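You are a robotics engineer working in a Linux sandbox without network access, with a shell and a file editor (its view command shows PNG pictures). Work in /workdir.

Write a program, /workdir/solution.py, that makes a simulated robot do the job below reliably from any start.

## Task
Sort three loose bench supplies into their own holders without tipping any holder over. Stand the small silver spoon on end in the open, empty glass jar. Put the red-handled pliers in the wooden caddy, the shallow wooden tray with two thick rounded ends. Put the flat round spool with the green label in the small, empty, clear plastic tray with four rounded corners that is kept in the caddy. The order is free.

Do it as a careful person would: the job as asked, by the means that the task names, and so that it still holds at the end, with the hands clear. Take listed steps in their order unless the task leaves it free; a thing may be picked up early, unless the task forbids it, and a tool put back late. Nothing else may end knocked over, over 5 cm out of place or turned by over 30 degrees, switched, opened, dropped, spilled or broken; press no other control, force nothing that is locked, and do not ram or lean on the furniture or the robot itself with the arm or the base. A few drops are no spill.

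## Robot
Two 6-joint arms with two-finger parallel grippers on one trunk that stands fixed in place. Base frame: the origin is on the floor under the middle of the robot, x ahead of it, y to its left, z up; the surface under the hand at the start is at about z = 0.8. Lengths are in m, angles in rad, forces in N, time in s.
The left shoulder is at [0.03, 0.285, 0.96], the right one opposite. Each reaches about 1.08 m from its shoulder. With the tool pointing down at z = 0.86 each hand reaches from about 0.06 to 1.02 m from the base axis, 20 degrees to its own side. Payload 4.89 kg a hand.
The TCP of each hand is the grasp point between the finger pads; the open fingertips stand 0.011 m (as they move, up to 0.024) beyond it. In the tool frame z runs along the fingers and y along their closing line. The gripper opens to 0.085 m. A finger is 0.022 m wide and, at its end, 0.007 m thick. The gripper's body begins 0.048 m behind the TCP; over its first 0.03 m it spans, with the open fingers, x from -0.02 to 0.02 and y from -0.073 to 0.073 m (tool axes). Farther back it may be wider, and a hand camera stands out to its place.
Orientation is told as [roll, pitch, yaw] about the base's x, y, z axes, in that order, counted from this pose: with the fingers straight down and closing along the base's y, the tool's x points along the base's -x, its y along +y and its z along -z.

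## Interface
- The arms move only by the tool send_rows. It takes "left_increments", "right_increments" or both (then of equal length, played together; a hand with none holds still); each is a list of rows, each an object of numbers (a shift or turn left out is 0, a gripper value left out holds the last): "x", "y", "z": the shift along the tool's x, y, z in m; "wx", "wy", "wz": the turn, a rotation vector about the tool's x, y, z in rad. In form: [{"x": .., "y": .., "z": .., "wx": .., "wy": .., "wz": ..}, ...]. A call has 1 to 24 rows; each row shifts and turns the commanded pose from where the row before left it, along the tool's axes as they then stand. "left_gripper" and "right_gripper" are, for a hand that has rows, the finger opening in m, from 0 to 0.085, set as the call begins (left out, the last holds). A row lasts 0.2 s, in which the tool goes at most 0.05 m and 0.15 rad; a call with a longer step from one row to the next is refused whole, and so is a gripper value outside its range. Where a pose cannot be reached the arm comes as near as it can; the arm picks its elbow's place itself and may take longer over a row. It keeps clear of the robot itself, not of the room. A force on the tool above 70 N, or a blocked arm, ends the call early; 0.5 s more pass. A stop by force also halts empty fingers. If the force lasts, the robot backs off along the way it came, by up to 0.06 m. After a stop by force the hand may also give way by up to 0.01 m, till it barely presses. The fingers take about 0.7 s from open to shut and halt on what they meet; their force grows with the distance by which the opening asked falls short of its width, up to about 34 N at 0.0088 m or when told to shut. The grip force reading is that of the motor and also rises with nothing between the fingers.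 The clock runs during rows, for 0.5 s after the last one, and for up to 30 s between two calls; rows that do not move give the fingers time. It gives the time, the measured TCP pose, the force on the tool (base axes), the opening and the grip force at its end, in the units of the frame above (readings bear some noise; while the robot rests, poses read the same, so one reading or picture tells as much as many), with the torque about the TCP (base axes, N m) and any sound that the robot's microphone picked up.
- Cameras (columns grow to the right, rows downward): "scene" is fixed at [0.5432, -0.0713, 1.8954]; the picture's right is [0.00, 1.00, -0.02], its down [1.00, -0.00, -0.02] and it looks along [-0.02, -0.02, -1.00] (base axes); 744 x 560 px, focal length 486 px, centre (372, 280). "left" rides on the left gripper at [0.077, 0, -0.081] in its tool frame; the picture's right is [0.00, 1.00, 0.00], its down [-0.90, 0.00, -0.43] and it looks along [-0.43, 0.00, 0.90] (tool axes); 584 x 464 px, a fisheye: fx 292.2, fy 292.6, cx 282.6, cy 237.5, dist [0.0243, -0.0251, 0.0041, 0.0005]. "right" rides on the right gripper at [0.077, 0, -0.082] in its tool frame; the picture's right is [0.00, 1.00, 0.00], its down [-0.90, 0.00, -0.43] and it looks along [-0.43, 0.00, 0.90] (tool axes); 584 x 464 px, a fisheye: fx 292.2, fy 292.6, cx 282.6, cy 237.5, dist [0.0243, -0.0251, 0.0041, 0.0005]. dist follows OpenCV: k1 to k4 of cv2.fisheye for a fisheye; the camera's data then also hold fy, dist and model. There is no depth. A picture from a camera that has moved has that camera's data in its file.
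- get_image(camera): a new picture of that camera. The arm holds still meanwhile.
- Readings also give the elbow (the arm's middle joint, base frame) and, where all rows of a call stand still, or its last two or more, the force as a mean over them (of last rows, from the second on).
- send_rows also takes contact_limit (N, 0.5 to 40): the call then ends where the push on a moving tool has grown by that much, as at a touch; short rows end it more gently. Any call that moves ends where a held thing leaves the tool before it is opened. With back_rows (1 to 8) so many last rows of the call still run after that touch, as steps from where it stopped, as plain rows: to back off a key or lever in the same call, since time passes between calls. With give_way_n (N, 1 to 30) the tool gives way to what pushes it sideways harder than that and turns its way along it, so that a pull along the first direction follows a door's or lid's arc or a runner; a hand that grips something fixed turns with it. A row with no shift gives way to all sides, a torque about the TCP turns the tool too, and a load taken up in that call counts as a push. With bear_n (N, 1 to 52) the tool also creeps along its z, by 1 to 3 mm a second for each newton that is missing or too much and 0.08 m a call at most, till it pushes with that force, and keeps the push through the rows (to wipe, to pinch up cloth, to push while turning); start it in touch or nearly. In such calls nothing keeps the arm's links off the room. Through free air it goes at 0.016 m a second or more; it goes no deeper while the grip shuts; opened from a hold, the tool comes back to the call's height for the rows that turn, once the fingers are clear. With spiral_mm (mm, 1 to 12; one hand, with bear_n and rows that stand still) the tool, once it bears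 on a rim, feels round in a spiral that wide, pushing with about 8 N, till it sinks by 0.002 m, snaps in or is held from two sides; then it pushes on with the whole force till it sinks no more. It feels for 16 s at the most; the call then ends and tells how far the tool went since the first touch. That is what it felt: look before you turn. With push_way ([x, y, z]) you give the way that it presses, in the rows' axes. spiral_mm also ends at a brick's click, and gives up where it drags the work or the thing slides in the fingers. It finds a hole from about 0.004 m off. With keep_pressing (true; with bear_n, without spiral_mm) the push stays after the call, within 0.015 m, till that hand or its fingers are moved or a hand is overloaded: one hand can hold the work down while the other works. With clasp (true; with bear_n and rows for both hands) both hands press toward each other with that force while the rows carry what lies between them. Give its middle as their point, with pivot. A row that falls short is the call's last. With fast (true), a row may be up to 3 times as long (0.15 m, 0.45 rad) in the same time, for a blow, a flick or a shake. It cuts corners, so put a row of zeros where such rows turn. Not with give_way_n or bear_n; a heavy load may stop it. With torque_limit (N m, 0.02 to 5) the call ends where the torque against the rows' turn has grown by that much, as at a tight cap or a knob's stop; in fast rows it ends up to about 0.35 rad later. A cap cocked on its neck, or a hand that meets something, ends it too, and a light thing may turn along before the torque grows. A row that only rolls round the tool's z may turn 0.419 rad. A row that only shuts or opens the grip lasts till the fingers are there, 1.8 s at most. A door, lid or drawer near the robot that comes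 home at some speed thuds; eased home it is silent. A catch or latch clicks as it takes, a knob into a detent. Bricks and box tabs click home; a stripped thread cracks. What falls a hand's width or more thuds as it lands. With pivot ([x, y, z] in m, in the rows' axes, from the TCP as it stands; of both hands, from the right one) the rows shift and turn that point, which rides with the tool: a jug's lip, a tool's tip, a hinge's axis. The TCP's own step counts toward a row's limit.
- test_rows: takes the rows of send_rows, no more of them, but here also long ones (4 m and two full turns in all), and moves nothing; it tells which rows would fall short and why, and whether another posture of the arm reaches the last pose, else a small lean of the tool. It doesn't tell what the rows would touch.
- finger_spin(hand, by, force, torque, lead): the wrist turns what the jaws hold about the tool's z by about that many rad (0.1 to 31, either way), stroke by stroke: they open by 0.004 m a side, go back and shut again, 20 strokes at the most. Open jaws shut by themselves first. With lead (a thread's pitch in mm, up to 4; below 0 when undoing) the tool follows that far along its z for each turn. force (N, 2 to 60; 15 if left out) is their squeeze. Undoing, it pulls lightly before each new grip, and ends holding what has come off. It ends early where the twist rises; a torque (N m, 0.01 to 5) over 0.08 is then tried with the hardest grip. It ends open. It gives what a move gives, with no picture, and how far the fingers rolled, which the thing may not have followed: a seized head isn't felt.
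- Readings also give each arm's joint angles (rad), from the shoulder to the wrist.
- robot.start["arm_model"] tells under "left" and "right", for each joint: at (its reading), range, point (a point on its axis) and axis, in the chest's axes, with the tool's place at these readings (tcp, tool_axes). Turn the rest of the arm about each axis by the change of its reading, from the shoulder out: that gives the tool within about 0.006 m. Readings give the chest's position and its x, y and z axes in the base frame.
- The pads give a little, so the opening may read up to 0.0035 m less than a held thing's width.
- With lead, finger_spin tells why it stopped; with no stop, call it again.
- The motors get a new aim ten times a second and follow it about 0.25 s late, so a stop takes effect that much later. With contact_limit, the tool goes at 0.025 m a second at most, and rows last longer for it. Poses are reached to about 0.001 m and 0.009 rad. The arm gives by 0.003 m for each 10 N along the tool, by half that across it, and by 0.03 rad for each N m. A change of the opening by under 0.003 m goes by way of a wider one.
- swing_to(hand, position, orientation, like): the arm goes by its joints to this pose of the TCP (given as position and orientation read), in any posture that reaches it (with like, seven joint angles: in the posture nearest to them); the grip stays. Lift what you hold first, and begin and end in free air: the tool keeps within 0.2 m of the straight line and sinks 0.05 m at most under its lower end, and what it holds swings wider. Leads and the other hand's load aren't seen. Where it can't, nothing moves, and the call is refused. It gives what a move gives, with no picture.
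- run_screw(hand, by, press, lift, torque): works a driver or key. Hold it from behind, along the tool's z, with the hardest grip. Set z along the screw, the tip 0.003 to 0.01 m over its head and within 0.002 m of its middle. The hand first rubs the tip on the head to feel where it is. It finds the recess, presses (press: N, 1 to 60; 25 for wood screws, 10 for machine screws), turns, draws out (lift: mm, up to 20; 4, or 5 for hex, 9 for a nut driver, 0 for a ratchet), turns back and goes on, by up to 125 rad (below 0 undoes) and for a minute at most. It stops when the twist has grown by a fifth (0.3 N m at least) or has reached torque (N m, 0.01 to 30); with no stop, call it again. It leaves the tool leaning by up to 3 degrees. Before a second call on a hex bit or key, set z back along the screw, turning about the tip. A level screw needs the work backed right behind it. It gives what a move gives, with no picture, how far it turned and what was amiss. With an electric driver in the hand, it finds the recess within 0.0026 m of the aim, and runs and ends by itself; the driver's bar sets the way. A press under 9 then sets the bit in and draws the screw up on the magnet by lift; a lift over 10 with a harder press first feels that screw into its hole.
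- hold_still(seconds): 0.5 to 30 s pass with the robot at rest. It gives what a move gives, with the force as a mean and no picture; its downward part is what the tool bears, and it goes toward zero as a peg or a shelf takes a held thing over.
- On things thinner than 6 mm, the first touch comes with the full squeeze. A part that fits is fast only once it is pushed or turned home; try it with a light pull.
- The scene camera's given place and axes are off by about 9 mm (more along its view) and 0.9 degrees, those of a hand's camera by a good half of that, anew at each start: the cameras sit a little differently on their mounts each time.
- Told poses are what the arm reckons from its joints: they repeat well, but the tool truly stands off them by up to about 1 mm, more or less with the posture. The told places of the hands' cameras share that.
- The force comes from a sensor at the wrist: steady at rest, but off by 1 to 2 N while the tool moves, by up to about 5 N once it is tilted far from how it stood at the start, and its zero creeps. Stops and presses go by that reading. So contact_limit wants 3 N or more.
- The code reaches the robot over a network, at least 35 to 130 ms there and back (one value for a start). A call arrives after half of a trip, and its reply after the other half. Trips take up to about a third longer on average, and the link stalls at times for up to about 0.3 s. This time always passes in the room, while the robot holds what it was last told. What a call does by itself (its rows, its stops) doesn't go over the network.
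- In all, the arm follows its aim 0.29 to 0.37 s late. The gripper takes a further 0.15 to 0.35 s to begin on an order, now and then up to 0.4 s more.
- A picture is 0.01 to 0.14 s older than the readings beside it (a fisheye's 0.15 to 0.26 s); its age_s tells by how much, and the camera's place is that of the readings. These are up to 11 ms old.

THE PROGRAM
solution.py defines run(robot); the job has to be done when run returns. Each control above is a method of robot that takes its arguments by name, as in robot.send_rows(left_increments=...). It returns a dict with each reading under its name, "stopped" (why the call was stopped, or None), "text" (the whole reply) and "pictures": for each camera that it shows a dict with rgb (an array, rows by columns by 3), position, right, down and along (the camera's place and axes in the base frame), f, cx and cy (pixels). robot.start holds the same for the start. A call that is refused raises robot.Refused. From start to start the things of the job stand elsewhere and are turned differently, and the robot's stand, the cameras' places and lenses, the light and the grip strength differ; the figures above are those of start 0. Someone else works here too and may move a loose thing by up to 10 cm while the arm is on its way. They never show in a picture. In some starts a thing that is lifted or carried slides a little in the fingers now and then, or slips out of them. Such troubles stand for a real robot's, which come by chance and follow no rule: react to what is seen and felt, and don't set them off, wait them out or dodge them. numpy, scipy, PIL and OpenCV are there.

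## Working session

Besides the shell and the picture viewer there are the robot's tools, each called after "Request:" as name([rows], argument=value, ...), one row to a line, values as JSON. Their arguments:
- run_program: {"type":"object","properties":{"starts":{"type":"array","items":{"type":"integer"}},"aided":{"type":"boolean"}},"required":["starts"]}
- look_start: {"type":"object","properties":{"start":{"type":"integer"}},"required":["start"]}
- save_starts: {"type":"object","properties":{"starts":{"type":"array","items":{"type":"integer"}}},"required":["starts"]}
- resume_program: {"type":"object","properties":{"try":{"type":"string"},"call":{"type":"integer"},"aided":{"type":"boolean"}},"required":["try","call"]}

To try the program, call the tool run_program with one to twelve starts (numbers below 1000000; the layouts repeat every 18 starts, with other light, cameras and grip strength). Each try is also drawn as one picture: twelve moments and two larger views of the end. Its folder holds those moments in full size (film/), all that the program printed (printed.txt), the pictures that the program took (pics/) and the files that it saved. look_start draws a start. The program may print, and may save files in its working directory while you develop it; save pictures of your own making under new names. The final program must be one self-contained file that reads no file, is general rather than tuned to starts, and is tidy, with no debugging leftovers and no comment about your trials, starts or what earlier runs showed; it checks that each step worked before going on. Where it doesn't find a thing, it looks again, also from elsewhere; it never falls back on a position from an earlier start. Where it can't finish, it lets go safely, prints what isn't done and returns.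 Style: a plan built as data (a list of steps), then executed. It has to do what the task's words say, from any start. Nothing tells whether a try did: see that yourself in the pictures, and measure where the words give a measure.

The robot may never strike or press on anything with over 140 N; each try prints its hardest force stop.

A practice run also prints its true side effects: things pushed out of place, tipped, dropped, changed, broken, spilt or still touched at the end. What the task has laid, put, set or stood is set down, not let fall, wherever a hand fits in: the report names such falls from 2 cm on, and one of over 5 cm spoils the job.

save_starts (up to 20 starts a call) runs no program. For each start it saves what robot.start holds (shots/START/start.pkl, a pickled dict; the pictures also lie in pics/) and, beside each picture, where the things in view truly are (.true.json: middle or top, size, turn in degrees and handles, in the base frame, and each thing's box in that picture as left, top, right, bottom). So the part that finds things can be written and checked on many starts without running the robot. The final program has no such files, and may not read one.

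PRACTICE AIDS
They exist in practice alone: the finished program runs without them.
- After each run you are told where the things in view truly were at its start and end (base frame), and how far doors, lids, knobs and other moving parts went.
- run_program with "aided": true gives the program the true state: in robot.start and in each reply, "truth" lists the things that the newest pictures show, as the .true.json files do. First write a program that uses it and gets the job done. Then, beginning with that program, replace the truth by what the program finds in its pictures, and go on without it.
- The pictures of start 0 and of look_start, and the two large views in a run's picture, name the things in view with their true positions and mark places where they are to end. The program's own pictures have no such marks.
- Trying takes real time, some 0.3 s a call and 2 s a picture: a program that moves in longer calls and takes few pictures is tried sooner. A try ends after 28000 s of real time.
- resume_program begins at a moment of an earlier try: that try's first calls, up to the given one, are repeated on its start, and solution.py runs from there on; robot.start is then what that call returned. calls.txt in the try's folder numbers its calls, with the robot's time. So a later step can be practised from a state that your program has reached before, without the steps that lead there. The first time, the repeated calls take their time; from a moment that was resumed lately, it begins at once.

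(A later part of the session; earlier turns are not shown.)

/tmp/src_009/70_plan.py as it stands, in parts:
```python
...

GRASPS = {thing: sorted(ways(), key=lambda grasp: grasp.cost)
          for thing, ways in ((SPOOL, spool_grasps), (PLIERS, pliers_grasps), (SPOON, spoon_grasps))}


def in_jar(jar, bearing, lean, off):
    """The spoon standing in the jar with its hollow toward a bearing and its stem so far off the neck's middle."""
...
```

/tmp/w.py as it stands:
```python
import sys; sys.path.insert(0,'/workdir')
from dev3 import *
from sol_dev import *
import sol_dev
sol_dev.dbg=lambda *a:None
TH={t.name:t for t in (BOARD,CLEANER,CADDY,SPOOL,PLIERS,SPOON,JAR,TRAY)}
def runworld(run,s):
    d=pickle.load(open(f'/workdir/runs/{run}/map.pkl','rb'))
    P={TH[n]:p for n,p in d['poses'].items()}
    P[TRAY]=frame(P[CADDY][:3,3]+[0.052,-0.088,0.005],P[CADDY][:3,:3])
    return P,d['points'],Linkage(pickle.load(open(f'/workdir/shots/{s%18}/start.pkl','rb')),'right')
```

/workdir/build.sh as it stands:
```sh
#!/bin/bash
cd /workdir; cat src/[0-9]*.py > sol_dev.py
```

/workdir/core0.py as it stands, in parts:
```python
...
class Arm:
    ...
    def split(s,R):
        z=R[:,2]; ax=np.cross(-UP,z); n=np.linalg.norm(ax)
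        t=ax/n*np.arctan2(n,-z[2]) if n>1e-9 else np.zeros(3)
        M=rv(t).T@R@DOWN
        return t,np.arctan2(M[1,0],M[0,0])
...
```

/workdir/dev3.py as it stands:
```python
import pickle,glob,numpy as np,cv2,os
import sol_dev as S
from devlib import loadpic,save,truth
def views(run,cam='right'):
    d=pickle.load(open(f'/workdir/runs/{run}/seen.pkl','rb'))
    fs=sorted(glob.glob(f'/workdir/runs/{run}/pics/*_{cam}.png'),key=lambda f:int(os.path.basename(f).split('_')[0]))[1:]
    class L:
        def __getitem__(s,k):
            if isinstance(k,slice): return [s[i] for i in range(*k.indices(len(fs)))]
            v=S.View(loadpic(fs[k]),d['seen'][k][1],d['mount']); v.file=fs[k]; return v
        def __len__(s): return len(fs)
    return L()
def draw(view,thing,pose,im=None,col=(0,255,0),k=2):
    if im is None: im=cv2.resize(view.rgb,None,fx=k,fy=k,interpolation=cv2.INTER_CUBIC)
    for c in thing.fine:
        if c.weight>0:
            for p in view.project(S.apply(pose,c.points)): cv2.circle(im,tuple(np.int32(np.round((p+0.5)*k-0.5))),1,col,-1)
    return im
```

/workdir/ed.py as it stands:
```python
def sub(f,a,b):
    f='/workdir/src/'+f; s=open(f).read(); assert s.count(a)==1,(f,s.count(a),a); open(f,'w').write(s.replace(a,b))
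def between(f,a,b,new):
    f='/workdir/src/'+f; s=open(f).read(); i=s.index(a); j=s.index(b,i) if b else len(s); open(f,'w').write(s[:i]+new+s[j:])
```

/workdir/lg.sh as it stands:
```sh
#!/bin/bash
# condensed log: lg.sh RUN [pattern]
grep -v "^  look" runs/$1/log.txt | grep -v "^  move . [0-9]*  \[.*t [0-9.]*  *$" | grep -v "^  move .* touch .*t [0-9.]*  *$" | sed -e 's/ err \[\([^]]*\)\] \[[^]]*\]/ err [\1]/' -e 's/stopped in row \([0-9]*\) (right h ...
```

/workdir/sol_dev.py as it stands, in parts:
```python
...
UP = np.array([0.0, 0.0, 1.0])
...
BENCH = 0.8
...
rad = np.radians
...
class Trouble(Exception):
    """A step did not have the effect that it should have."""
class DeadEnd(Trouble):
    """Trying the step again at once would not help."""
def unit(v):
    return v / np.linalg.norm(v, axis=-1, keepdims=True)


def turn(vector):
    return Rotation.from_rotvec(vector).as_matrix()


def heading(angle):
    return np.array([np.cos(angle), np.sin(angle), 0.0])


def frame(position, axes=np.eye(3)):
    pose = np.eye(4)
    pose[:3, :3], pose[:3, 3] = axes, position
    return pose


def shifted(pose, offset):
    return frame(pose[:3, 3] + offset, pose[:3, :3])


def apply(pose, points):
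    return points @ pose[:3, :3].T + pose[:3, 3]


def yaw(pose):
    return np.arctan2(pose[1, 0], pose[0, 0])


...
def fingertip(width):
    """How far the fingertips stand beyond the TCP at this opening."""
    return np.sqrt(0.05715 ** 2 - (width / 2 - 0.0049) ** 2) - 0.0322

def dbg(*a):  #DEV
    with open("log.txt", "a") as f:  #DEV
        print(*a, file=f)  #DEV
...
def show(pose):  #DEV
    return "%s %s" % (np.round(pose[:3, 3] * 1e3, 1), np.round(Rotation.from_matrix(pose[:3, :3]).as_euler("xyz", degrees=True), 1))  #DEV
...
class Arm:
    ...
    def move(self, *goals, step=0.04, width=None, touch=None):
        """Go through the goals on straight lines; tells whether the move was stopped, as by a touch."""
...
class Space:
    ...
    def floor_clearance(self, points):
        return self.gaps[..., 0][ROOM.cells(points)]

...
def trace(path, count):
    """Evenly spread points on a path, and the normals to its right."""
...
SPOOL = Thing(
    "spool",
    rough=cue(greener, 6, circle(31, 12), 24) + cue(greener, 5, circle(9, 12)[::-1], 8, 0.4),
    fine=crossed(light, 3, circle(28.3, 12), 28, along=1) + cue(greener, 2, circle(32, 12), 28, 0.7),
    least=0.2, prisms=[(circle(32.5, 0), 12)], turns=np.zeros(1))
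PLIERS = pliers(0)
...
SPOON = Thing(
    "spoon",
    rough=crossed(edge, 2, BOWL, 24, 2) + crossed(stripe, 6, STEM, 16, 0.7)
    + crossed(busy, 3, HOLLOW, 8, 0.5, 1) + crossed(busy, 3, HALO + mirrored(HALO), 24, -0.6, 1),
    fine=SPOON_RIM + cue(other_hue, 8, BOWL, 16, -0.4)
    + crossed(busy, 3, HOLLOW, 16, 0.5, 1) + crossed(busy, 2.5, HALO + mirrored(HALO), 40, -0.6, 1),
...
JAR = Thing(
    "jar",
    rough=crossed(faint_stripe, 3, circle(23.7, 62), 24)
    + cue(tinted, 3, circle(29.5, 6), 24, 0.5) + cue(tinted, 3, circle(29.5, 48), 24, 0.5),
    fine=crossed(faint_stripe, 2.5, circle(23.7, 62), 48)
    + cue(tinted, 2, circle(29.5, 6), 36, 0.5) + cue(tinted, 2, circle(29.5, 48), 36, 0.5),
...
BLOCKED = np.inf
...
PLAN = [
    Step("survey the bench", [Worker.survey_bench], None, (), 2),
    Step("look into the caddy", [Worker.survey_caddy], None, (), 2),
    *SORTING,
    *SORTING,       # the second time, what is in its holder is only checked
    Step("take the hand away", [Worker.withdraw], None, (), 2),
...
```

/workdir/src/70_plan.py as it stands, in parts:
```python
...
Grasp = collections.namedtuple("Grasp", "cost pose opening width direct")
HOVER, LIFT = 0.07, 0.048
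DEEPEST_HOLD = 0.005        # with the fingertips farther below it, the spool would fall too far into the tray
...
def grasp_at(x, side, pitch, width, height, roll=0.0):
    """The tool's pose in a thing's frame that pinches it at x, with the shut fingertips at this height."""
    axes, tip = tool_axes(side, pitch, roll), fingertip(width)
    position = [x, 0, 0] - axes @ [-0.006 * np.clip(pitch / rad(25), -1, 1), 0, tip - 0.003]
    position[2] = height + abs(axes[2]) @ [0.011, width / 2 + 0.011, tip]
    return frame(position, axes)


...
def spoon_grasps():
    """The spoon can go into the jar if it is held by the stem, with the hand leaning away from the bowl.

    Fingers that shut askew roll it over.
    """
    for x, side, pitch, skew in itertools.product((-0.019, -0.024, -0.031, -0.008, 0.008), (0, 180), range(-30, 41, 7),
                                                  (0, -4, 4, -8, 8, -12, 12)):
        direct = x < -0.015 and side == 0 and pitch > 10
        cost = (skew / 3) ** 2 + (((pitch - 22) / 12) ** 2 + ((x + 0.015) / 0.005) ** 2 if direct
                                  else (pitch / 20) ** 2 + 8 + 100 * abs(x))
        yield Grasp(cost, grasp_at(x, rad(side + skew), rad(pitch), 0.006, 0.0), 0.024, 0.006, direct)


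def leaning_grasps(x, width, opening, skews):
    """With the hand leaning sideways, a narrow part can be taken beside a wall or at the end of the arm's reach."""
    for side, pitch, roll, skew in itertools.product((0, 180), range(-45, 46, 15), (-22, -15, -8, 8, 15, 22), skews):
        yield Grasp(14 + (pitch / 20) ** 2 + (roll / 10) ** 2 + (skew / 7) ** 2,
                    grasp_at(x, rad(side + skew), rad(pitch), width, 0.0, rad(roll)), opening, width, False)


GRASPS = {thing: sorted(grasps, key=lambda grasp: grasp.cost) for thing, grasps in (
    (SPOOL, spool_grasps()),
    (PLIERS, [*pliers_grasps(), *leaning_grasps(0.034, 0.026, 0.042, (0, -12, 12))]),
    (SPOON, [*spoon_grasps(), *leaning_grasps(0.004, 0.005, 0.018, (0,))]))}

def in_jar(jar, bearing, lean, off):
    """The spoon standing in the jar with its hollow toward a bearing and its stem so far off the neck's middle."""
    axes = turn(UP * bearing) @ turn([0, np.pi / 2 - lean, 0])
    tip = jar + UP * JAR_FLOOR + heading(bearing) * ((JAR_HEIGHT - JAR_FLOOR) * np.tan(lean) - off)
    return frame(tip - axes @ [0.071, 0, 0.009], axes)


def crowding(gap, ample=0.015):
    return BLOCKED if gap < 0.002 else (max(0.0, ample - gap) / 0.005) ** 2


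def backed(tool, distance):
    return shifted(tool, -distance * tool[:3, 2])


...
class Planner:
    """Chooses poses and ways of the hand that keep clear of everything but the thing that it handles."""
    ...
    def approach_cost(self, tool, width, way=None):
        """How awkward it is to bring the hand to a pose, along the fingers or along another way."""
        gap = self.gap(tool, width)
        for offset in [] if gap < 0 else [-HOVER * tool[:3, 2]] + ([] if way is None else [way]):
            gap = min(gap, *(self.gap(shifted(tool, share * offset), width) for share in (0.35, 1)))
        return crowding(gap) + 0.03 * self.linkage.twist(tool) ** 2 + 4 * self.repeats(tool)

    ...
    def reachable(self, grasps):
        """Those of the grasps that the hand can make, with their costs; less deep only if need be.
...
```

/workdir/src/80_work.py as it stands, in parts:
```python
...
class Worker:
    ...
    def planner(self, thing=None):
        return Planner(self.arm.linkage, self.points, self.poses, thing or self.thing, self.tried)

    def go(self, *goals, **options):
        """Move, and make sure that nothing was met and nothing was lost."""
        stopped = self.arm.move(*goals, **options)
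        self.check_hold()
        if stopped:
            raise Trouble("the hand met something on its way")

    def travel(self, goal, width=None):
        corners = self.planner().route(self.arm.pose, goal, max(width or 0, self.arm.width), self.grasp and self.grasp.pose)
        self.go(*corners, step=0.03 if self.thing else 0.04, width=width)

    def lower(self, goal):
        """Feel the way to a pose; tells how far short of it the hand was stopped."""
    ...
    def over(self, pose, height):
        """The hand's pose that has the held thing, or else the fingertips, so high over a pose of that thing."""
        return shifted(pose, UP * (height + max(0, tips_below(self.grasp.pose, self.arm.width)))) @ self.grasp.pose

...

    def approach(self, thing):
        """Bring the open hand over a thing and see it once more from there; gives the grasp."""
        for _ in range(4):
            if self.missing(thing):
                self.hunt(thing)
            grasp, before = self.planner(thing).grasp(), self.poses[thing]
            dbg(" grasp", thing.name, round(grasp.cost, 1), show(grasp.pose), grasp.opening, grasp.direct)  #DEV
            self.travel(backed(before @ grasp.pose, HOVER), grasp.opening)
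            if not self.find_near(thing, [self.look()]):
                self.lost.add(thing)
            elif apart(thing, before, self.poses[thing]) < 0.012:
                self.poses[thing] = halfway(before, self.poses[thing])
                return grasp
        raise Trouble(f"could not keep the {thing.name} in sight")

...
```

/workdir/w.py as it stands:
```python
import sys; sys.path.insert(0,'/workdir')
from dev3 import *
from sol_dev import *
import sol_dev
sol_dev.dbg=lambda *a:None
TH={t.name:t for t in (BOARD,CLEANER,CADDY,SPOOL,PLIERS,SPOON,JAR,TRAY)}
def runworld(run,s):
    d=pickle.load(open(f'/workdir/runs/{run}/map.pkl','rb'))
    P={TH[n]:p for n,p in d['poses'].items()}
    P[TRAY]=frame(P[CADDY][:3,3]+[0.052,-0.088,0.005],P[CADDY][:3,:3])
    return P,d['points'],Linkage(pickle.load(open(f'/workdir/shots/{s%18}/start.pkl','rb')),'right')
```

```bash
cd /workdir; cp sol_dev.py solution.py; for s in 36 42; do echo "--- $s"; ./lg.sh 013_start$s '!!\|TRUE\|grip\|bottom\|aside\| grasp pl\|rise' | head -24 | cut -c1-140; done; for s in 36 39 42; do echo "--- $s spoon"; ./lg.sh 013_start$s | sed -n "/== fetch \['spoon/,/== carry/p" | grep '!!\|TRUE\|grip\|aside\| grasp sp' | head -24 | cut -c1-120; done
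```

```text
--- 36
 grasp pliers 16.2 [34 5.5 29.8] [165 0 -0.] 0.042 False
 bottom 0.37 [-0.8 -0.1 0.] [0 0 -2.2]
 grip 0 -> 0.0 27.0 F [-1.5, -1.8, 7.7] t 123.2 
 rise 0.0037
 grip 0.042 -> 0.0424 0.1 F [-0.3, -0.8, -0.1] t 125.1 
!! the fingers did not shut well on the pliers
 TRUE pliers (0.882, -0.171, 0.808) -177.0 1 (0.798, 0.817) in tool [1 23 149.]
 grasp pliers 16.2 [34 5.5 29.8] [165 0 -0.] 0.042 False
 bottom 0.38 [-1.1 0.5 0.] [0 0 -1.3]
 grip 0 -> 0.0 32.7 F [-0.6, -2.3, 5.2] t 149.1 
 rise 0.0033
 grip 0.042 -> 0.0424 0.0 F [-0.2, 0.1, -0.5] t 151.2 
!! the fingers did not shut well on the pliers
 TRUE pliers (0.885, -0.153, 0.808) -178.0 1 (0.798, 0.817) in tool [4 22 150.]
 grasp pliers 16.2 [34 5.5 29.8] [165 0 -0.] 0.042 False
 bottom 0.35 [-2 0.2 0.] [0 0 -2.3]
 grip 0 -> 0.0 32.3 F [-1.3, -2.4, 5.0] t 176.1 
 rise 0.0033
 grip 0.042 -> 0.0421 0.0 F [0.3, -0.4, -0.5] t 178.0 
!! the fingers did not shut well on the pliers
 TRUE pliers (0.886, -0.134, 0.808) -175.0 1 (0.798, 0.817) in tool [1 22 156.]
 grasp pliers 16.2 [34 5.5 29.8] [165 0 -0.] 0.042 False
 bottom 0.33 [-2.5 0.1 0.] [0 0 -2.8]
 grip 0 -> 0.0 31.6 F [-1.0, -1.5, 4.5] t 201.7 
--- 42
 grasp pliers 16.2 [34 5.5 29.8] [-165 0 180.] 0.042 False
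 bottom 0.46 [4.5 -0.8 0.] [0 0 -0.3]
 grip 0 -> 0.0187 20.7 F [-2.3, -0.9, 7.0] t 118.9 
 rise 0.0046
 grip 0.042 -> 0.042 0.0 F [0.1, 0.1, 0.3] t 121.4 
!! the fingers did not shut well on the pliers
 TRUE pliers (0.975, -0.095, 0.808) 149.0 1 (0.798, 0.817) in tool [-8 12 173.]
 grasp pliers 19.8 [34.7 5.8 31.6] [-165 -15 -168.] 0.042 False
 TRUE pliers (1.057, -0.074, 0.808) 130.0 1 (0.798, 0.817) in tool [93 -40 62.]
 bottom 0.02 [2 -1 0.] [0 0 2.7]
!! no pliers between the fingers
!! the hand cannot get at the pliers
 bottom 0.39 [1.9 -0.6 0.] [0 0 0.4]
 grip 0 -> 0.0065 19.4 F [-0.3, 0.2, 0.8] t 184.1 
 rise 0.0
 TRUE spoon (0.482, -0.1, 0.807) 91.0 15 (0.796, 0.818) in tool [4 2 22.]
 TRUE spoon (0.495, -0.1, 0.854) 91.0 15 (0.843, 0.865) in tool [4 1 21.]
 aside [777.4 -114.4 800.] [0 0 -44.7]
 TRUE spoon (0.776, -0.113, 0.848) -44.0 15 (0.837, 0.86) in tool [7 -1 22.]
 grip 0.0215 -> 0.0216 0.1 F [0.7, 0.3, 1.0] t 203.1 
 TRUE spoon (0.776, -0.113, 0.807) -44.0 18 (0.796, 0.819) in tool [10 -1 93.]
 bottom 0.32 [2.5 0.7 0.] [0 0 -0.2]
 grip 0 -> 0.006 19.1 F [0.3, 0.7, 2.0] t 219.3 
 rise -0.0014
--- 36 spoon
 grasp spoon 16.2 [4 5.7 27.5] [-165 0 180.] 0.018 False
 TRUE pliers (0.892, -0.048, 0.808) -180.0 1 (0.798, 0.817) in tool [-327 276 15.]
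 grip 0 -> 0.0065 39.9 F [0.0, -0.8, 0.8] t 325.0 
 TRUE spoon (0.5, -0.234, 0.807) -15.0 12 (0.797, 0.818) in tool [2 0 19.]
 TRUE spoon (0.503, -0.222, 0.853) -15.0 12 (0.843, 0.864) in tool [2 0 19.]
 aside [542.7 -209.6 800.] [0 0 75.1]
 TRUE spoon (0.545, -0.209, 0.847) 73.0 12 (0.837, 0.858) in tool [4 -2 20.]
 grip 0.0215 -> 0.0219 0.1 F [0.8, -1.4, 2.4] t 343.0 
 grasp spoon 18.8 [4 8.2 28.1] [-158 0 180.] 0.018 False
 TRUE spoon (0.545, -0.209, 0.807) 73.0 13 (0.797, 0.818) in tool [4 -1 94.]
 grip 0 -> 0.0065 40.1 F [-0.9, -1.8, 2.2] t 360.3 
 TRUE spoon (0.543, -0.209, 0.807) 75.0 14 (0.796, 0.818) in tool [5 -1 21.]
 TRUE spoon (0.525, -0.204, 0.851) 75.0 14 (0.84, 0.861) in tool [4 -1 21.]
 aside [545.2 -150.4 800.] [0 0 46.9]
 TRUE spoon (0.546, -0.152, 0.848) 48.0 14 (0.838, 0.859) in tool [4 0 21.]
 grip 0.0215 -> 0.0219 0.0 F [0.7, -1.9, 2.0] t 375.9 
 grasp spoon 0.7 [-21.8 0 27.1] [180 -19 -0.] 0.024 True
 TRUE spoon (0.547, -0.153, 0.807) 46.0 13 (0.797, 0.818) in tool [13 3 96.]
 grip 0 -> 0.0073 41.9 F [-1.0, -0.4, 0.7] t 403.5 
 TRUE spoon (0.549, -0.155, 0.807) 46.0 4 (0.799, 0.815) in tool [13 2 25.]
 TRUE spoon (0.538, -0.166, 0.852) 46.0 4 (0.844, 0.86) in tool [13 1 24.]
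 aside [560.9 -168.4 800.] [0 0 -93.2]
 TRUE spoon (0.564, -0.17, 0.847) -95.0 5 (0.839, 0.856) in tool [13 -2 25.]
 grip 0.0223 -> 0.0219 0.1 F [0.1, -0.9, -0.1] t 427.6 
--- 39 spoon
 grasp spoon 16.2 [4 5.7 27.5] [165 0 -0.] 0.018 False
 TRUE pliers (0.979, -0.026, 0.808) 157.0 1 (0.798, 0.817) in tool [-573 58 106.]
 grip 0 -> 0.0064 28.3 F [0.1, 0.1, -1.1] t 345.0 
 TRUE spoon (0.409, -0.054, 0.807) 178.0 2 (0.799, 0.815) in tool [-4 -1 21.]
 TRUE spoon (0.408, -0.067, 0.853) 178.0 2 (0.846, 0.861) in tool [-4 -2 21.]
 aside [473.1 -69.3 800.] [0 0 161.4]
 TRUE spoon (0.471, -0.071, 0.847) 161.0 2 (0.84, 0.855) in tool [-5 -2 21.]
 grip 0.0214 -> 0.0216 0.0 F [0.7, 0.3, 0.6] t 360.4 
 grasp spoon 18.8 [4 8.2 28.1] [158 0 -0.] 0.018 False
 TRUE spoon (0.474, -0.071, 0.807) 161.0 5 (0.799, 0.815) in tool [-5 -1 92.]
 grip 0 -> 0.0032 24.9 F [0.5, -0.5, -0.6] t 377.4 
 TRUE spoon (0.473, -0.074, 0.811) 171.0 69 (0.791, 0.83) in tool [-5 -4 17.]
 TRUE spoon (0.467, -0.091, 0.855) 171.0 69 (0.835, 0.874) in tool [-6 -4 17.]
 aside [779.2 -114.1 800.] [0 0 -115.7]
 TRUE spoon (0.784, -0.117, 0.848) -106.0 69 (0.828, 0.868) in tool [-3 -3 18.]
 grip 0.0182 -> 0.018 0.0 F [-0.7, 0.2, 0.2] t 397.2 
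 grasp spoon 0.7 [-21.8 0 27.1] [180 -19 -0.] 0.024 True
 TRUE spoon (0.784, -0.117, 0.807) -101.0 18 (0.796, 0.819) in tool [15 -5 97.]
 grasp spoon 0.7 [-21.8 0 27.1] [180 -19 -0.] 0.024 True
 grip 0 -> 0.0076 29.9 F [-0.6, 0.7, 1.2] t 430.8 
 TRUE spoon (0.784, -0.117, 0.807) -102.0 18 (0.795, 0.819) in tool [15 -1 26.]
 TRUE spoon (0.788, -0.102, 0.852) -102.0 19 (0.84, 0.864) in tool [15 -1 26.]
 aside [796.1 -104.9 800.] [0 0 -111.6]
 TRUE spoon (0.799, -0.109, 0.852) -115.0 25 (0.826, 0.878) in tool [16 -1 26.]
--- 42 spoon
 grasp spoon 16.2 [4 -5.7 27.5] [165 0 180.] 0.018 False
 grip 0 -> 0.0065 19.4 F [-0.3, 0.2, 0.8] t 184.1 
 TRUE spoon (0.482, -0.1, 0.807) 91.0 15 (0.796, 0.818) in tool [4 2 22.]
 TRUE spoon (0.495, -0.1, 0.854) 91.0 15 (0.843, 0.865) in tool [4 1 21.]
 aside [777.4 -114.4 800.] [0 0 -44.7]
 TRUE spoon (0.776, -0.113, 0.848) -44.0 15 (0.837, 0.86) in tool [7 -1 22.]
 grip 0.0215 -> 0.0216 0.1 F [0.7, 0.3, 1.0] t 203.1 
 grasp spoon 19.4 [2.2 -8.2 30.] [158 15 180.] 0.018 False
 TRUE spoon (0.776, -0.113, 0.807) -44.0 18 (0.796, 0.819) in tool [10 -1 93.]
 grip 0 -> 0.006 19.1 F [0.3, 0.7, 2.0] t 219.3 
 TRUE spoon (0.776, -0.113, 0.807) -42.0 3 (0.799, 0.815) in tool [12 -2 20.]
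 TRUE spoon (0.755, -0.119, 0.849) -42.0 3 (0.841, 0.857) in tool [11 -2 21.]
 aside [893.5 -100.6 800.] [0 0 51.]
 TRUE spoon (0.89, -0.101, 0.847) 52.0 3 (0.839, 0.855) in tool [10 0 21.]
 grip 0.021 -> 0.0208 0.0 F [-0.3, 0.3, 3.7] t 237.0 
 grasp spoon 3.3 [-26.8 0 27.1] [180 -19 -0.] 0.024 True
 TRUE spoon (0.889, -0.1, 0.807) 52.0 0 (0.8, 0.814) in tool [16 -3 97.]
 grip 0 -> 0.0076 20.5 F [0.7, -0.4, 0.4] t 262.1 
 TRUE spoon (0.89, -0.1, 0.807) 51.0 0 (0.8, 0.814) in tool [18 -1 28.]
 TRUE spoon (0.88, -0.112, 0.852) 51.0 0 (0.845, 0.859) in tool [17 -2 28.]
```

```bash
cd /workdir; cat > /tmp/e2.py <<'E'
import sys; sys.path.insert(0,'/workdir')
from ed import *
f='70_plan.py'
between(f,'def leaning_grasps','def in_jar','''GRASPS = {thing: sorted(ways(), key=lambda grasp: grasp.cost)
          for thing, ways in ((SPOOL, spool_grasps), (PLIERS, pliers_grasps), (SPOON, spoon_grasps))}


''')
sub(f,'''    Fingers that shut askew roll it over.
''','''    Fingers that shut askew roll it over. Beside a wall, the hand has to lean sideways.
''')
sub(f,'''rad(pitch), 0.006, 0.0), 0.024, 0.006, direct)
''','''rad(pitch), 0.006, 0.0), 0.024, 0.006, direct)
    for side, pitch, roll in itertools.product((0, 180), range(-45, 46, 15), (-8, 8, -15, 15, -22, 22)):
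        yield Grasp(14 + (pitch / 20) ** 2 + (roll / 10) ** 2,
                    grasp_at(0.004, rad(side), rad(pitch), 0.005, 0.0, rad(roll)), 0.018, 0.005, False)
''')
sub(f,'HOVER, LIFT = 0.07, 0.048','HOVER, LIFT, PUSH = 0.07, 0.048, 0.06')
open('/workdir/src/'+f,'a').write('''
    def pushes(self, goal):
        """Places beside the thing from which it can be pushed over bare bench, with their costs and the ways."""
        pose = self.poses[self.thing]
        outline, body = self.thing.outline @ pose[:3, :3].T, apply(pose, self.thing.body[::9])
        for angle, aside in itertools.product(rad(np.arange(0, 360, 15)), (0, -0.02, 0.02, -0.04, 0.04)):
            way, across = heading(angle), heading(angle + np.pi / 2)
            met = outline[abs(outline @ across - aside) < 0.008] @ way
            swept = (self.space.floor_clearance(body + np.linspace(0.3, 1, 3)[:, None, None] * PUSH * way) == 0).mean()
            if len(met) and swept < 0.05:
                spot = [*pose[:2, 3], BENCH] + aside * across + (met.min() - 0.028) * way
                yield 200 * swept + 50 * abs(aside) - 6 * way @ unit(goal - pose[:3, 3]), spot, (PUSH + 0.015) * way

    def push(self, goal):
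        """Two poses of the shut fingers, between which they push the thing as nearly toward a goal as can be."""
        whole = Planner(self.linkage, self.points, self.poses)
        for _, spot, way in sorted(self.pushes(goal), key=lambda option: option[0]):
            for pitch, side in itertools.product(rad(np.arange(0, 56, 11)), rad(np.arange(0, 360, 20))):
                tool = shifted(grasp_at(0, side, pitch, 0, 0.002), spot)
                if whole.approach_cost(tool, 0) + self.approach_cost(shifted(tool, way), 0) < 7:
                    return tool, shifted(tool, way)
        raise DeadEnd(f"the hand can neither take nor push the {self.thing.name}")
''')
f='80_work.py'
sub(f,'''            grasp, before = self.planner(thing).grasp(), self.poses[thing]
''','''            try:
                grasp, before = self.planner(thing).grasp(), self.poses[thing]
            except DeadEnd:
                self.nudge(thing)
                continue
''')
sub(f,'''    def approach(self, thing):
''','''    def nudge(self, thing):
        """Push a thing that the fingers cannot take toward the open part of the bench."""
        start, end = self.planner(thing).push(np.mean(self.bare, 0))
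        dbg(" push", show(start), show(end))  #DEV
        self.travel(backed(start, HOVER), 0)
        self.lost.add(thing)
        if self.lower(start) > 0.0045:
            raise Trouble(f"the fingers met something beside the {thing.name}")
        self.arm.move(end, step=0.004, touch=6)
        self.go(backed(self.arm.pose, HOVER), step=0.012)

    def approach(self, thing):
''')
E
python /tmp/e2.py; ./build.sh; cat > /tmp/g4.py <<'E'
from w import *
import time
bad=pickle.load(open('/tmp/bad0.pkl','rb'))+pickle.load(open('/tmp/bad1.pkl','rb'))
W={}; res=collections.defaultdict(list); T=0
for run,name,p in bad[int(sys.argv[1])::2]:
    if run not in W: W[run]=runworld(run,int(run.split('start')[1]))
    P,R,L=W[run]; P=dict(P); th={'spool':SPOOL,'pliers':PLIERS,'spoon':SPOON}[name]
    goal=np.mean([P[t][:3,3] for t in (SPOOL,PLIERS,SPOON,JAR)],0)
    if th is not SPOOL: P.pop(SPOOL,0)
    if th is SPOON: P.pop(PLIERS,0)
    P[th]=p
    t=time.time()
    try:
        a,b=Planner(L,R,P,th).push(goal); d=(b-a)[:3,3]
        res[name].append('%d/%d'%(np.degrees(np.arctan2(d[1],d[0])),np.degrees(np.arccos(-a[2,2]))))
    except DeadEnd: res[name].append(None); print(name,np.round(p[:2,3],2),round(np.degrees(yaw(p))),end='; ')
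    T=max(T,time.time()-t)
print()
for k,v in res.items(): print(k,len(v),sum(x is not None for x in v),' '.join(x for x in v if x))
print(T)
E
cd /tmp; (timeout 560 python g4.py 0 > g40.txt 2>&1 &); timeout 560 python g4.py 1 | cut -c1-700; sleep 5; cut -c1-700 g40.txt
```

```text
pliers [ 1.08 -0.02] 23; pliers [ 1.12 -0.1 ] -4; pliers [ 1.11 -0.06] -2; pliers [ 1.1  -0.04] 8; spool [ 0.38 -0.04] -7; 
pliers 36 32 -149/32 120/32 -149/32 -135/32 -135/32 -120/32 -105/32 -135/33 -149/33 105/21 -105/32 105/32 105/33 -135/33 135/32 -105/33 -135/33 -45/33 105/32 105/33 -105/32 -149/32 -135/32 120/32 120/32 119/33 119/32 -45/32 0/32 -165/21 -149/32 180/21
spoon 13 13 -30/10 0/0 -14/0 -14/0 0/0 -14/0 0/0 -45/32 -30/32 -14/32 -14/32 -14/0 0/0
spool 4 3 -75/0 105/21 90/32
10.483817100524902
pliers [ 1.1  -0.02] 2; pliers [ 1.09 -0.02] -7; pliers [ 1.11 -0.07] 15; pliers [ 1.1  -0.01] 1; pliers [ 1.11 -0.04] -1; pliers [ 1.12 -0.06] 6; 
pliers 37 31 -165/32 180/32 -165/32 -165/32 -135/32 -135/32 -165/32 -75/32 -75/33 105/21 -135/33 -135/33 -90/32 -135/32 90/32 -59/32 -135/33 -135/33 105/21 -135/33 -135/33 -135/32 -165/32 120/32 -135/32 -165/0 105/32 180/32 -75/0 180/32 -90/0
spoon 12 12 -14/0 -30/10 -14/0 -14/10 -14/0 -14/0 -14/0 -45/0 75/32 -15/32 -14/0 0/0
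spool 4 4 -75/10 105/22 -120/0 90/33
9.787564754486084
```

```bash
cat > /tmp/g2.py <<'E'
from w import *
bad=pickle.load(open('/tmp/bad0.pkl','rb'))+pickle.load(open('/tmp/bad1.pkl','rb'))
W={}
res=[]
for run,name,p in bad:
    if name!='pliers': continue
    if run not in W: W[run]=runworld(run,int(run.split('start')[1]))
    P,R,L=W[run]; P=dict(P); th=PLIERS; P.pop(SPOOL,0)
    bold=Planner(L,R[R[:,2]>0.818],P,th)
    def ok(xs,pitches,rolls,skews,sides=(0,180)):
        for (x,w,o),side,pitch,roll,skew in itertools.product(xs,sides,pitches,rolls,skews):
            if bold.approach_cost(p@grasp_at(x,rad(side+skew),rad(pitch),w,0.0,rad(roll)),o)<BLOCKED: return 1
        return 0
    PP=range(-40,41,10)
    r=[ok(((0.034,.026,.045),),PP,(0,),(0,-12,12)),ok(((0.06,.024,.045),),PP,(0,),(0,-12,12)),ok(((0.075,.02,.04),),PP,(0,),(0,-12,12)),ok(((0.075,.02,.045),),PP,(0,),(0,-25,25)),ok(((0.075,.02,.06),),PP,(0,),(-45,45)),ok(((-0.07,.052,.068),),PP,(0,),(0,-12,12)),ok(((-0.078,.052,.08),),PP,(0,),(-25,25))]
    res.append(r)
    if not any(r): print(np.round(p[:2,3],2),round(np.degrees(yaw(p))),end='; ')
res=np.array(res); print(len(res),res.sum(0),res.any(1).sum(),res[:,[2,5]].any(1).sum(),res[:,[3,5,6]].any(1).sum())
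print(L.upper,L.fore,L.tool,L.knuckle,L.foot)
E
cd /tmp; timeout 550 python /tmp/g2.py 2>&1 | tail -8 | cut -c1-700
```

```text
[ 1.03 -0.11] 130; [ 1.06 -0.1 ] 140; [ 1.04 -0.08] 130; [ 1.05 -0.07] 150; [ 1.05 -0.1 ] 145; [ 1.02 -0.07] 134; [ 1.05 -0.13] 141; [ 1.1  -0.02] 2; [ 1.09 -0.02] -7; [ 1.12 -0.1 ] -4; [ 1.11 -0.07] 15; [ 1.1  -0.01] 1; [ 1.11 -0.06] -2; [ 1.11 -0.04] -1; [ 1.12 -0.06] 6; 73 [15 23 27 41 41 10 13] 58 33 48
0.4249867905790889 0.39204363273854925 0.24206092110297134 0.09999620714191747 [ 0.0601 -0.42    0.96  ]
```

```bash
cd /workdir; cat > /tmp/e3.py <<'E'
import sys; sys.path.insert(0,'/workdir')
from ed import *
f='70_plan.py'
between(f,'    def pushes(self, goal):',None,'''    def pushes(self, goal):
        """Points of the thing's outline and ways to push them, costed by what it sweeps over and where it ends."""
        start = self.poses[self.thing]
        points, normals = trace(apply(start, self.thing.outline[:90]), 30)
        for (point, normal), angle in itertools.product(zip(points, normals), rad([0, -25, 25])):
            way = turn(UP * angle) @ -normal
            poses = list(pushed(start, point, way))
            swept = np.mean([self.space.floor_clearance(apply(pose, self.thing.body[::9])) == 0 for pose in poses])
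            if swept < 0.05:
                takeable = any(self.approach_cost(poses[-1] @ grasp.pose, grasp.opening) < 3
                               for grasp in GRASPS[self.thing][::11])
                yield 200 * swept + 100 * np.linalg.norm(poses[-1][:3, 3] - goal) - 6 * takeable, point, way

    def push(self, goal):
        """Two poses of the shut fingers, between which they push the thing into reach or toward a goal."""
        whole = Planner(self.linkage, self.points, self.poses)
        for _, point, way in sorted(self.pushes(goal), key=lambda option: option[0]):
            for pitch, side in itertools.product(rad([0, 18, 28, 36]), rad(np.arange(0, 360, 20))):
                first, last = (shifted(grasp_at(0, side, pitch, 0, 0.002), point + run * way) for run in (-0.028, PUSH - 0.012))
                if whole.approach_cost(first, 0) < 7 and self.approach_cost(last, 0) < 7:
                    return first, last
        raise DeadEnd(f"the hand can neither take nor push the {self.thing.name}")
''')
sub(f,'''def crowding(gap''','''def pushed(pose, point, way):
    """The poses through which a thing slides and turns on the bench when a point of it is pushed."""
    step = way * PUSH / 6
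    for _ in range(6):
        lever = point - pose[:3, 3]
        spin = turn(np.cross(lever, step) / (0.045 ** 2 + lever @ lever))
        point = point + step
        pose = frame(point - spin @ lever, spin @ pose[:3, :3])
        yield pose


def crowding(gap''')
E
python /tmp/e3.py; ./build.sh; cat > /tmp/g4.py <<'E'
from w import *
import time
bad=pickle.load(open('/tmp/bad0.pkl','rb'))+pickle.load(open('/tmp/bad1.pkl','rb'))
W={}; res=collections.defaultdict(list); T=0
for run,name,p in bad[int(sys.argv[1])::4]:
    if run not in W: W[run]=runworld(run,int(run.split('start')[1]))
    P,R,L=W[run]; P=dict(P); th={'spool':SPOOL,'pliers':PLIERS,'spoon':SPOON}[name]
    goal=np.mean([P[t][:3,3] for t in (SPOOL,PLIERS,SPOON,JAR)],0)
    if th is not SPOOL: P.pop(SPOOL,0)
    if th is SPOON: P.pop(PLIERS,0)
    P[th]=p; out=''
    for k in range(3):
        t=time.time()
        try:
            a,b=Planner(L,R,P,th).push(goal); d=unit((b-a)[:3,3])
        except DeadEnd: out+='X(%.2f,%.2f,%d)'%(*p[:2,3],np.degrees(yaw(p))); break
        T=max(T,time.time()-t)
        tip=apply(a,np.array([0.006*np.clip(np.arccos(-a[2,2])/rad(25),0,1)*-1,0,fingertip(0)-0.003])); tip[2]=0.8
        P[th]=list(pushed(P[th],tip+0.028*d,d))[-1]
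        out+='%d>'%np.degrees(np.arctan2(d[1],d[0]))
        try: Planner(L,R,P,th).reachable(GRASPS[th]); out+='ok'; break
        except DeadEnd: pass
    res[name].append(out)
for k,v in res.items(): print(k,len(v),sum('ok' in x for x in v),' '.join(v))
print(T)
E
cd /tmp; (timeout 560 python g4.py 0 > g40.txt 2>&1 &); timeout 560 python g4.py 1 | cut -c1-700; sleep 15; cut -c1-700 g40.txt
```

```text
pliers 18 14 -167>ok -151>ok -155>ok -120>ok -145>ok -138>ok -151>ok -109>ok -144>ok 82>X(1.03,-0.06,147) -153>ok -153>ok 98>-160>ok -91>-60>110> 122>93>X(1.08,-0.08,7) X(1.11,-0.06,-2) -157>ok 177>ok
spoon 5 4 30>X(0.47,-0.04,-166) -21>ok -17>ok 18>ok -15>ok
spool 4 1 X(0.62,-0.11,3) 90>ok X(0.70,-0.23,16) X(0.38,-0.04,-7)
6.502351760864258
```

```bash
cd /workdir; cp sol_dev.py solution.py; cat >> solution.py <<'E'

_g, _run, _done = Planner.grasp, run, set()
def _grasp(self):
    if self.thing not in _done:
        _done.add(self.thing)
        raise DeadEnd("forced")
    return _g(self)
Planner.grasp = _grasp
def run(robot):
    _done.clear()
    _run(robot)
E
python -c "import solution"
```

```text
(no output)
```

Request:
run_program(starts=[42,43,39], aided=true)

```text
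start 42: the program ran to its end; ended at 411 s after 222 calls; force stops 0; side effects: none; picture: runs/014_start42/film.png
truly, at the start (base frame, m): bead spoon middle [0.48, -0.1, 0.807], turned 90.0 degrees; empty bead jar middle [0.646, -0.158, 0.839], turned 33.0 degrees; pliers middle [0.966, -0.103, 0.808], turned 146.0 degrees; wooden caddy middle [0.571, 0.176, 0.828], turned 83.0 degrees; stretch cord spool middle [0.554, -0.146, 0.806], turned -100.0 degrees; clear spool tray middle [0.623, 0.088, 0.812], turned 83.0 degrees; ultrasonic cleaner plug middle [0.458, -0.25, 0.885], turned 90.0 degrees; cleaner lid middle [0.731, -0.3, 0.916], turned to -0.0 degrees (shut 0.0, open 100.0); spool plug middle [0.539, 0.135, 0.811], turned 90.0 degrees; beading wire spool middle [0.591, 0.159, 0.812], turned 32.0 degrees; clear thread spool middle [0.547, 0.088, 0.81], turned 90.0 degrees; glue carton middle [0.651, 0.215, 0.818], turned 83.0 degrees; bead reamer middle [0.616, 0.237, 0.81], turned 82.0 degrees; tweezer leg middle [0.567, 0.267, 0.809], turned to -0.0 degrees (shut 0.0, open 2.0); steel tweezers middle [0.572, 0.268, 0.806], turned 16.0 degrees; needle case cap middle [0.679, 0.012, 0.818], turned 83.0 degrees
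truly, at the end (base frame, m): bead spoon middle [0.65, -0.168, 0.865], turned 114.0 degrees; empty bead jar middle [0.646, -0.158, 0.839], turned 33.0 degrees; pliers middle [0.533, 0.21, 0.813], turned 69.0 degrees; wooden caddy middle [0.571, 0.176, 0.828], turned 83.0 degrees; stretch cord spool middle [0.622, 0.089, 0.812], turned -120.0 degrees; clear spool tray middle [0.623, 0.088, 0.812], turned 83.0 degrees; ultrasonic cleaner plug middle [0.458, -0.25, 0.885], turned 90.0 degrees; cleaner lid middle [0.731, -0.3, 0.916], turned to -0.0 degrees (shut 0.0, open 100.0); ultrasonic cleaner cord middle [0.546, -0.278, 0.811]; needle case cap middle [0.679, 0.012, 0.818], turned 83.0 degrees; ultrasonic cleaner middle [0.747, -0.3, 0.855], turned 90.0 degrees; clear thread spool middle [0.547, 0.088, 0.81], turned 90.0 degrees; cleaner start key middle [0.831, -0.3, 0.854], slid to -0.0 (shut 0.0, open 0.002); spool plug middle [0.539, 0.135, 0.811], turned 90.0 degrees; UV resin lamp plug middle [0.458, 0.66, 0.885], turned 90.0 degrees; beading wire spool middle [0.591, 0.159, 0.812], turned 32.0 degrees
truly, parts that move: cleaner lid turns from 0 (shut) to 100 (open) degrees: -0 at the start, -0 to -0 on the way, -0 at the end; tweezer leg turns from 0 (shut) to 2 (open) degrees: -0 at the start, -0 to 0.2 on the way, 0.2 at the end; cleaner start key slides from 0 (shut) to 2 (open) mm: -0 at the start, -0 to -0 on the way, -0 at the end

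start 43: the program ran to its end; ended at 413 s after 222 calls; force stops 0; side effects: none; picture: runs/014_start43/film.png
truly, at the start (base frame, m): bead spoon middle [0.444, -0.172, 0.807], turned 162.0 degrees; empty bead jar middle [0.57, -0.136, 0.839], turned -161.0 degrees; pliers middle [0.964, -0.155, 0.808], turned 139.0 degrees; wooden caddy middle [0.521, 0.126, 0.828], turned 83.0 degrees; stretch cord spool middle [0.739, -0.186, 0.806], turned -40.0 degrees; clear spool tray middle [0.573, 0.038, 0.812], turned 83.0 degrees; ultrasonic cleaner plug middle [0.408, -0.3, 0.885], turned 90.0 degrees; cleaner lid middle [0.681, -0.35, 0.916], turned to -0.0 degrees (shut 0.0, open 100.0); glue carton middle [0.601, 0.165, 0.818], turned 83.0 degrees; tweezer leg middle [0.517, 0.217, 0.809], turned to -0.0 degrees (shut 0.0, open 2.0); bead reamer middle [0.566, 0.187, 0.81], turned 82.0 degrees; steel tweezers middle [0.522, 0.218, 0.806], turned 16.0 degrees; ultrasonic cleaner cord middle [0.496, -0.328, 0.811]; beading wire spool middle [0.541, 0.109, 0.812], turned 32.0 degrees; spool plug middle [0.489, 0.085, 0.811], turned 90.0 degrees; marked zip packet middle [0.694, 0.231, 0.817], turned 136.0 degrees
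truly, at the end (base frame, m): bead spoon middle [0.577, -0.128, 0.865], turned -139.0 degrees; empty bead jar middle [0.57, -0.136, 0.839], turned -161.0 degrees; pliers middle [0.463, 0.147, 0.813], turned -97.0 degrees; wooden caddy middle [0.52, 0.125, 0.828], turned 83.0 degrees; stretch cord spool middle [0.572, 0.039, 0.812], turned -85.0 degrees; clear spool tray middle [0.572, 0.037, 0.812], turned 83.0 degrees; ultrasonic cleaner plug middle [0.408, -0.3, 0.885], turned 90.0 degrees; cleaner lid middle [0.681, -0.35, 0.916], turned to -0.0 degrees (shut 0.0, open 100.0); needle case cap middle [0.628, -0.039, 0.818], turned 83.0 degrees; ultrasonic cleaner cord middle [0.496, -0.328, 0.811]; clear thread spool middle [0.496, 0.038, 0.81], turned 90.0 degrees; ultrasonic cleaner middle [0.697, -0.35, 0.855], turned 90.0 degrees; spool plug middle [0.489, 0.085, 0.811], turned 90.0 degrees; beading wire spool middle [0.54, 0.108, 0.812], turned 32.0 degrees; UV resin lamp plug middle [0.408, 0.61, 0.885], turned 90.0 degrees; cleaner start key middle [0.781, -0.35, 0.854], slid to -0.0 (shut 0.0, open 0.002)
truly, parts that move: cleaner lid turns from 0 (shut) to 100 (open) degrees: -0 at the start, -0 to -0 on the way, -0 at the end; tweezer leg turns from 0 (shut) to 2 (open) degrees: -0 at the start, -0 to 1.3 on the way, 0 at the end; cleaner start key slides from 0 (shut) to 2 (open) mm: -0 at the start, -0 to -0 on the way, -0 at the end

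start 39: the program ran to its end; ended at 465 s after 243 calls; force stops 0; side effects: none; picture: runs/014_start39/film.png
truly, at the start (base frame, m): bead spoon middle [0.409, -0.054, 0.807], turned 176.0 degrees; empty bead jar middle [0.62, -0.121, 0.839], turned -15.0 degrees; pliers middle [0.92, -0.079, 0.808], turned 131.0 degrees; wooden caddy middle [0.521, 0.176, 0.828], turned 83.0 degrees; stretch cord spool middle [0.509, -0.159, 0.806], turned -53.0 degrees; clear spool tray middle [0.573, 0.088, 0.812], turned 83.0 degrees; cleaner lid middle [0.681, -0.3, 0.916], turned to -0.0 degrees (shut 0.0, open 100.0); ultrasonic cleaner plug middle [0.408, -0.25, 0.885], turned 90.0 degrees; ultrasonic cleaner middle [0.697, -0.3, 0.855], turned 90.0 degrees; ultrasonic cleaner cord middle [0.496, -0.278, 0.811]; cleaner start key middle [0.781, -0.3, 0.854], slid to -0.0 (shut 0.0, open 0.002); beading wire spool middle [0.541, 0.159, 0.812], turned 32.0 degrees; glue carton middle [0.601, 0.215, 0.818], turned 83.0 degrees; spool plug middle [0.489, 0.135, 0.811], turned 90.0 degrees; small glue bottle middle [0.601, 0.223, 0.815], turned 160.0 degrees; bead reamer middle [0.566, 0.237, 0.81], turned 82.0 degrees
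truly, at the end (base frame, m): bead spoon middle [0.625, -0.112, 0.865], turned -115.0 degrees; empty bead jar middle [0.62, -0.121, 0.839], turned -15.0 degrees; pliers middle [0.483, 0.209, 0.813], turned 68.0 degrees; wooden caddy middle [0.521, 0.176, 0.828], turned 83.0 degrees; stretch cord spool middle [0.572, 0.088, 0.812], turned -151.0 degrees; clear spool tray middle [0.573, 0.088, 0.812], turned 83.0 degrees; cleaner lid middle [0.681, -0.3, 0.916], turned to -0.0 degrees (shut 0.0, open 100.0); ultrasonic cleaner plug middle [0.408, -0.25, 0.885], turned 90.0 degrees; ultrasonic cleaner cord middle [0.496, -0.278, 0.811]; ultrasonic cleaner middle [0.697, -0.3, 0.855], turned 90.0 degrees; needle case cap middle [0.629, 0.012, 0.818], turned 83.0 degrees; cleaner start key middle [0.781, -0.3, 0.854], slid to -0.0 (shut 0.0, open 0.002); clear thread spool middle [0.497, 0.088, 0.81], turned 90.0 degrees; UV resin lamp plug middle [0.408, 0.66, 0.885], turned 90.0 degrees; spool plug middle [0.489, 0.135, 0.811], turned 90.0 degrees; beading wire spool middle [0.541, 0.159, 0.812], turned 32.0 degrees
truly, parts that move: cleaner lid turns from 0 (shut) to 100 (open) degrees: -0 at the start, -0 to -0 on the way, -0 at the end; cleaner start key slides from 0 (shut) to 2 (open) mm: -0 at the start, -0 to -0 on the way, -0 at the end; tweezer leg turns from 0 (shut) to 2 (open) degrees: -0 at the start, -0 to 0.2 on the way, 0.2 at the end
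```

```bash
cd /workdir; cp sol_dev.py solution.py; for s in 42 43 39; do echo "--- $s"; ./lg.sh 014_start$s | grep -A3 '^ push' | grep -v '^--' | cut -c1-140; done
```

```text
--- 42
 push [510.4 -186.4 826.7] [180 0 -0.] [568.7 -137.7 826.7] [180 0 -0.]
 TRUE spool (0.603, -0.11, 0.806) -100.0 0 (0.8, 0.812) in tool [-40 10 130.]
 propped [(0.06, '[611.1 -149.9 800.9] [-13.6 6.1 3.6]')]
 find spool 2 [(0.66, '[604.6 -110.3 800.] [0 0 -0.]')] [0.66, 0.08, 0.06, 0.05] moved 60.7
 push [963.9 -66.5 828.9] [180 -18 40.] [899.2 -106.3 828.9] [180 -18 40.]
 move r 20 touch [0.9313 -0.0869 0.8307] err [32.1 19.5 1.8] w 0.0 F [-2.2, -0.4, 3.4] t 206.0 TOUCH
 TRUE pliers (0.958, -0.107, 0.808) 170.0 1 (0.798, 0.817) in tool [12 7 168.]
 propped []
 push [452.1 -100.3 826.7] [180 0 -0.] [528.1 -100.9 826.7] [180 0 -0.]
 TRUE spoon (0.533, -0.085, 0.807) 140.0 18 (0.796, 0.819) in tool [-32 -17 131.]
 propped [(0.28, '[469 -15.7 797.5] [-7.1 -7.1 -54.3]')]
 find spoon 2 [(0.48, '[534.7 -84.5 800.] [0 0 139.8]')] [0.48, 0.27, 0.26, 0.23, 0.19, 0.18, 0.17] moved 111.2
--- 43
 push [796.5 -208.9 826.7] [180 0 20.] [725 -183 826.7] [180 0 20.]
 TRUE spool (0.683, -0.167, 0.806) -41.0 0 (0.8, 0.812) in tool [63 38 157.]
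 propped [(0.09, '[779.5 -339.9 811.5] [-10.8 0.5 1.1]')]
 find spool 2 [(0.54, '[683.4 -168.6 800.] [0 0 0.]')] [0.54, 0.09, 0.08, 0.07, 0.05, 0.05] moved 59.6
 push [1052.8 -230.7 829.] [180 -28 20.] [996.3 -179.8 829.] [180 -28 20.]
 move r 19 touch [1.0297 -0.2094 0.8306] err [33.4 -29.6 1.5] w 0.0 F [-1.2, 0.8, 0.1] t 210.9 TOUCH
 TRUE pliers (0.96, -0.151, 0.808) 141.0 1 (0.798, 0.817) in tool [4 13 171.]
 propped []
 push [350.8 -162.5 826.7] [180 0 -0.] [426.7 -158.7 826.7] [180 0 -0.]
 TRUE spoon (0.481, -0.17, 0.807) 139.0 18 (0.796, 0.819) in tool [-14 -17 136.]
 propped []
 find spoon 2 [(0.5, '[480.9 -172.1 800.] [0 0 138.2]')] [0.5, 0.29, 0.19, 0.18, 0.16, 0.15, 0.14] moved 58.6
--- 39
 push [454.8 -176.1 828.9] [180 -18 160.] [520.4 -137.8 828.9] [180 -18 160.]
 TRUE spool (0.555, -0.151, 0.806) -86.0 0 (0.8, 0.812) in tool [-25 -18 133.]
 propped [(0.1, '[587.3 -125.9 799.9] [2 1 -1.7]')]
 find spool 2 [(0.64, '[555.4 -149.5 800.] [0 0 0.]')] [0.64, 0.09, 0.07, 0.05] moved 47.3
 push [968.8 -71.6 828.9] [180 -18 -0.] [896.8 -95.8 828.9] [180 -18 -0.]
 move r 20 touch [0.9222 -0.0875 0.8287] err [25.4 8.3 -0.3] w 0.0 F [0.4, -0.6, 0.1] t 204.2 TOUCH
 TRUE pliers (0.888, -0.089, 0.808) 125.0 1 (0.798, 0.817) in tool [36 7 159.]
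 propped [(0.28, '[929.4 -163.2 805.9] [3.5 -5.4 -56.5]')]
 push [318.3 -41.1 826.7] [180 0 -0.] [392.5 -57.4 826.7] [180 0 -0.]
 TRUE spoon (0.474, -0.058, 0.807) -180.0 0 (0.8, 0.814) in tool [-19 -45 134.]
 propped [(0.26, '[403 -228.9 808.9] [8.2 3.3 -84.]')]
 find spoon 2 [(0.53, '[473.1 -57.2 800.] [0 0 179.9]')] [0.53, 0.32, 0.25, 0.22, 0.17, 0.16, 0.02] moved 58.3
```

```bash
cd /workdir; python -c "
from ed import *
sub('80_work.py','self.arm.move(end, step=0.004, touch=6)','self.arm.move(end, step=0.004, touch=15)')"; ./build.sh; cp sol_dev.py solution.py; cat >> solution.py <<'E'

_g, _run, _done = Planner.grasp, run, set()
def _grasp(self):
    if self.thing not in _done:
        _done.add(self.thing)
        raise DeadEnd("forced")
    return _g(self)
Planner.grasp = _grasp
PLAN[:] = [s for s in PLAN if SPOOL not in s.things and SPOON not in s.things]
def run(robot):
    _done.clear()
    _run(robot)
E
python -c "import solution"
```

```text
(no output)
```

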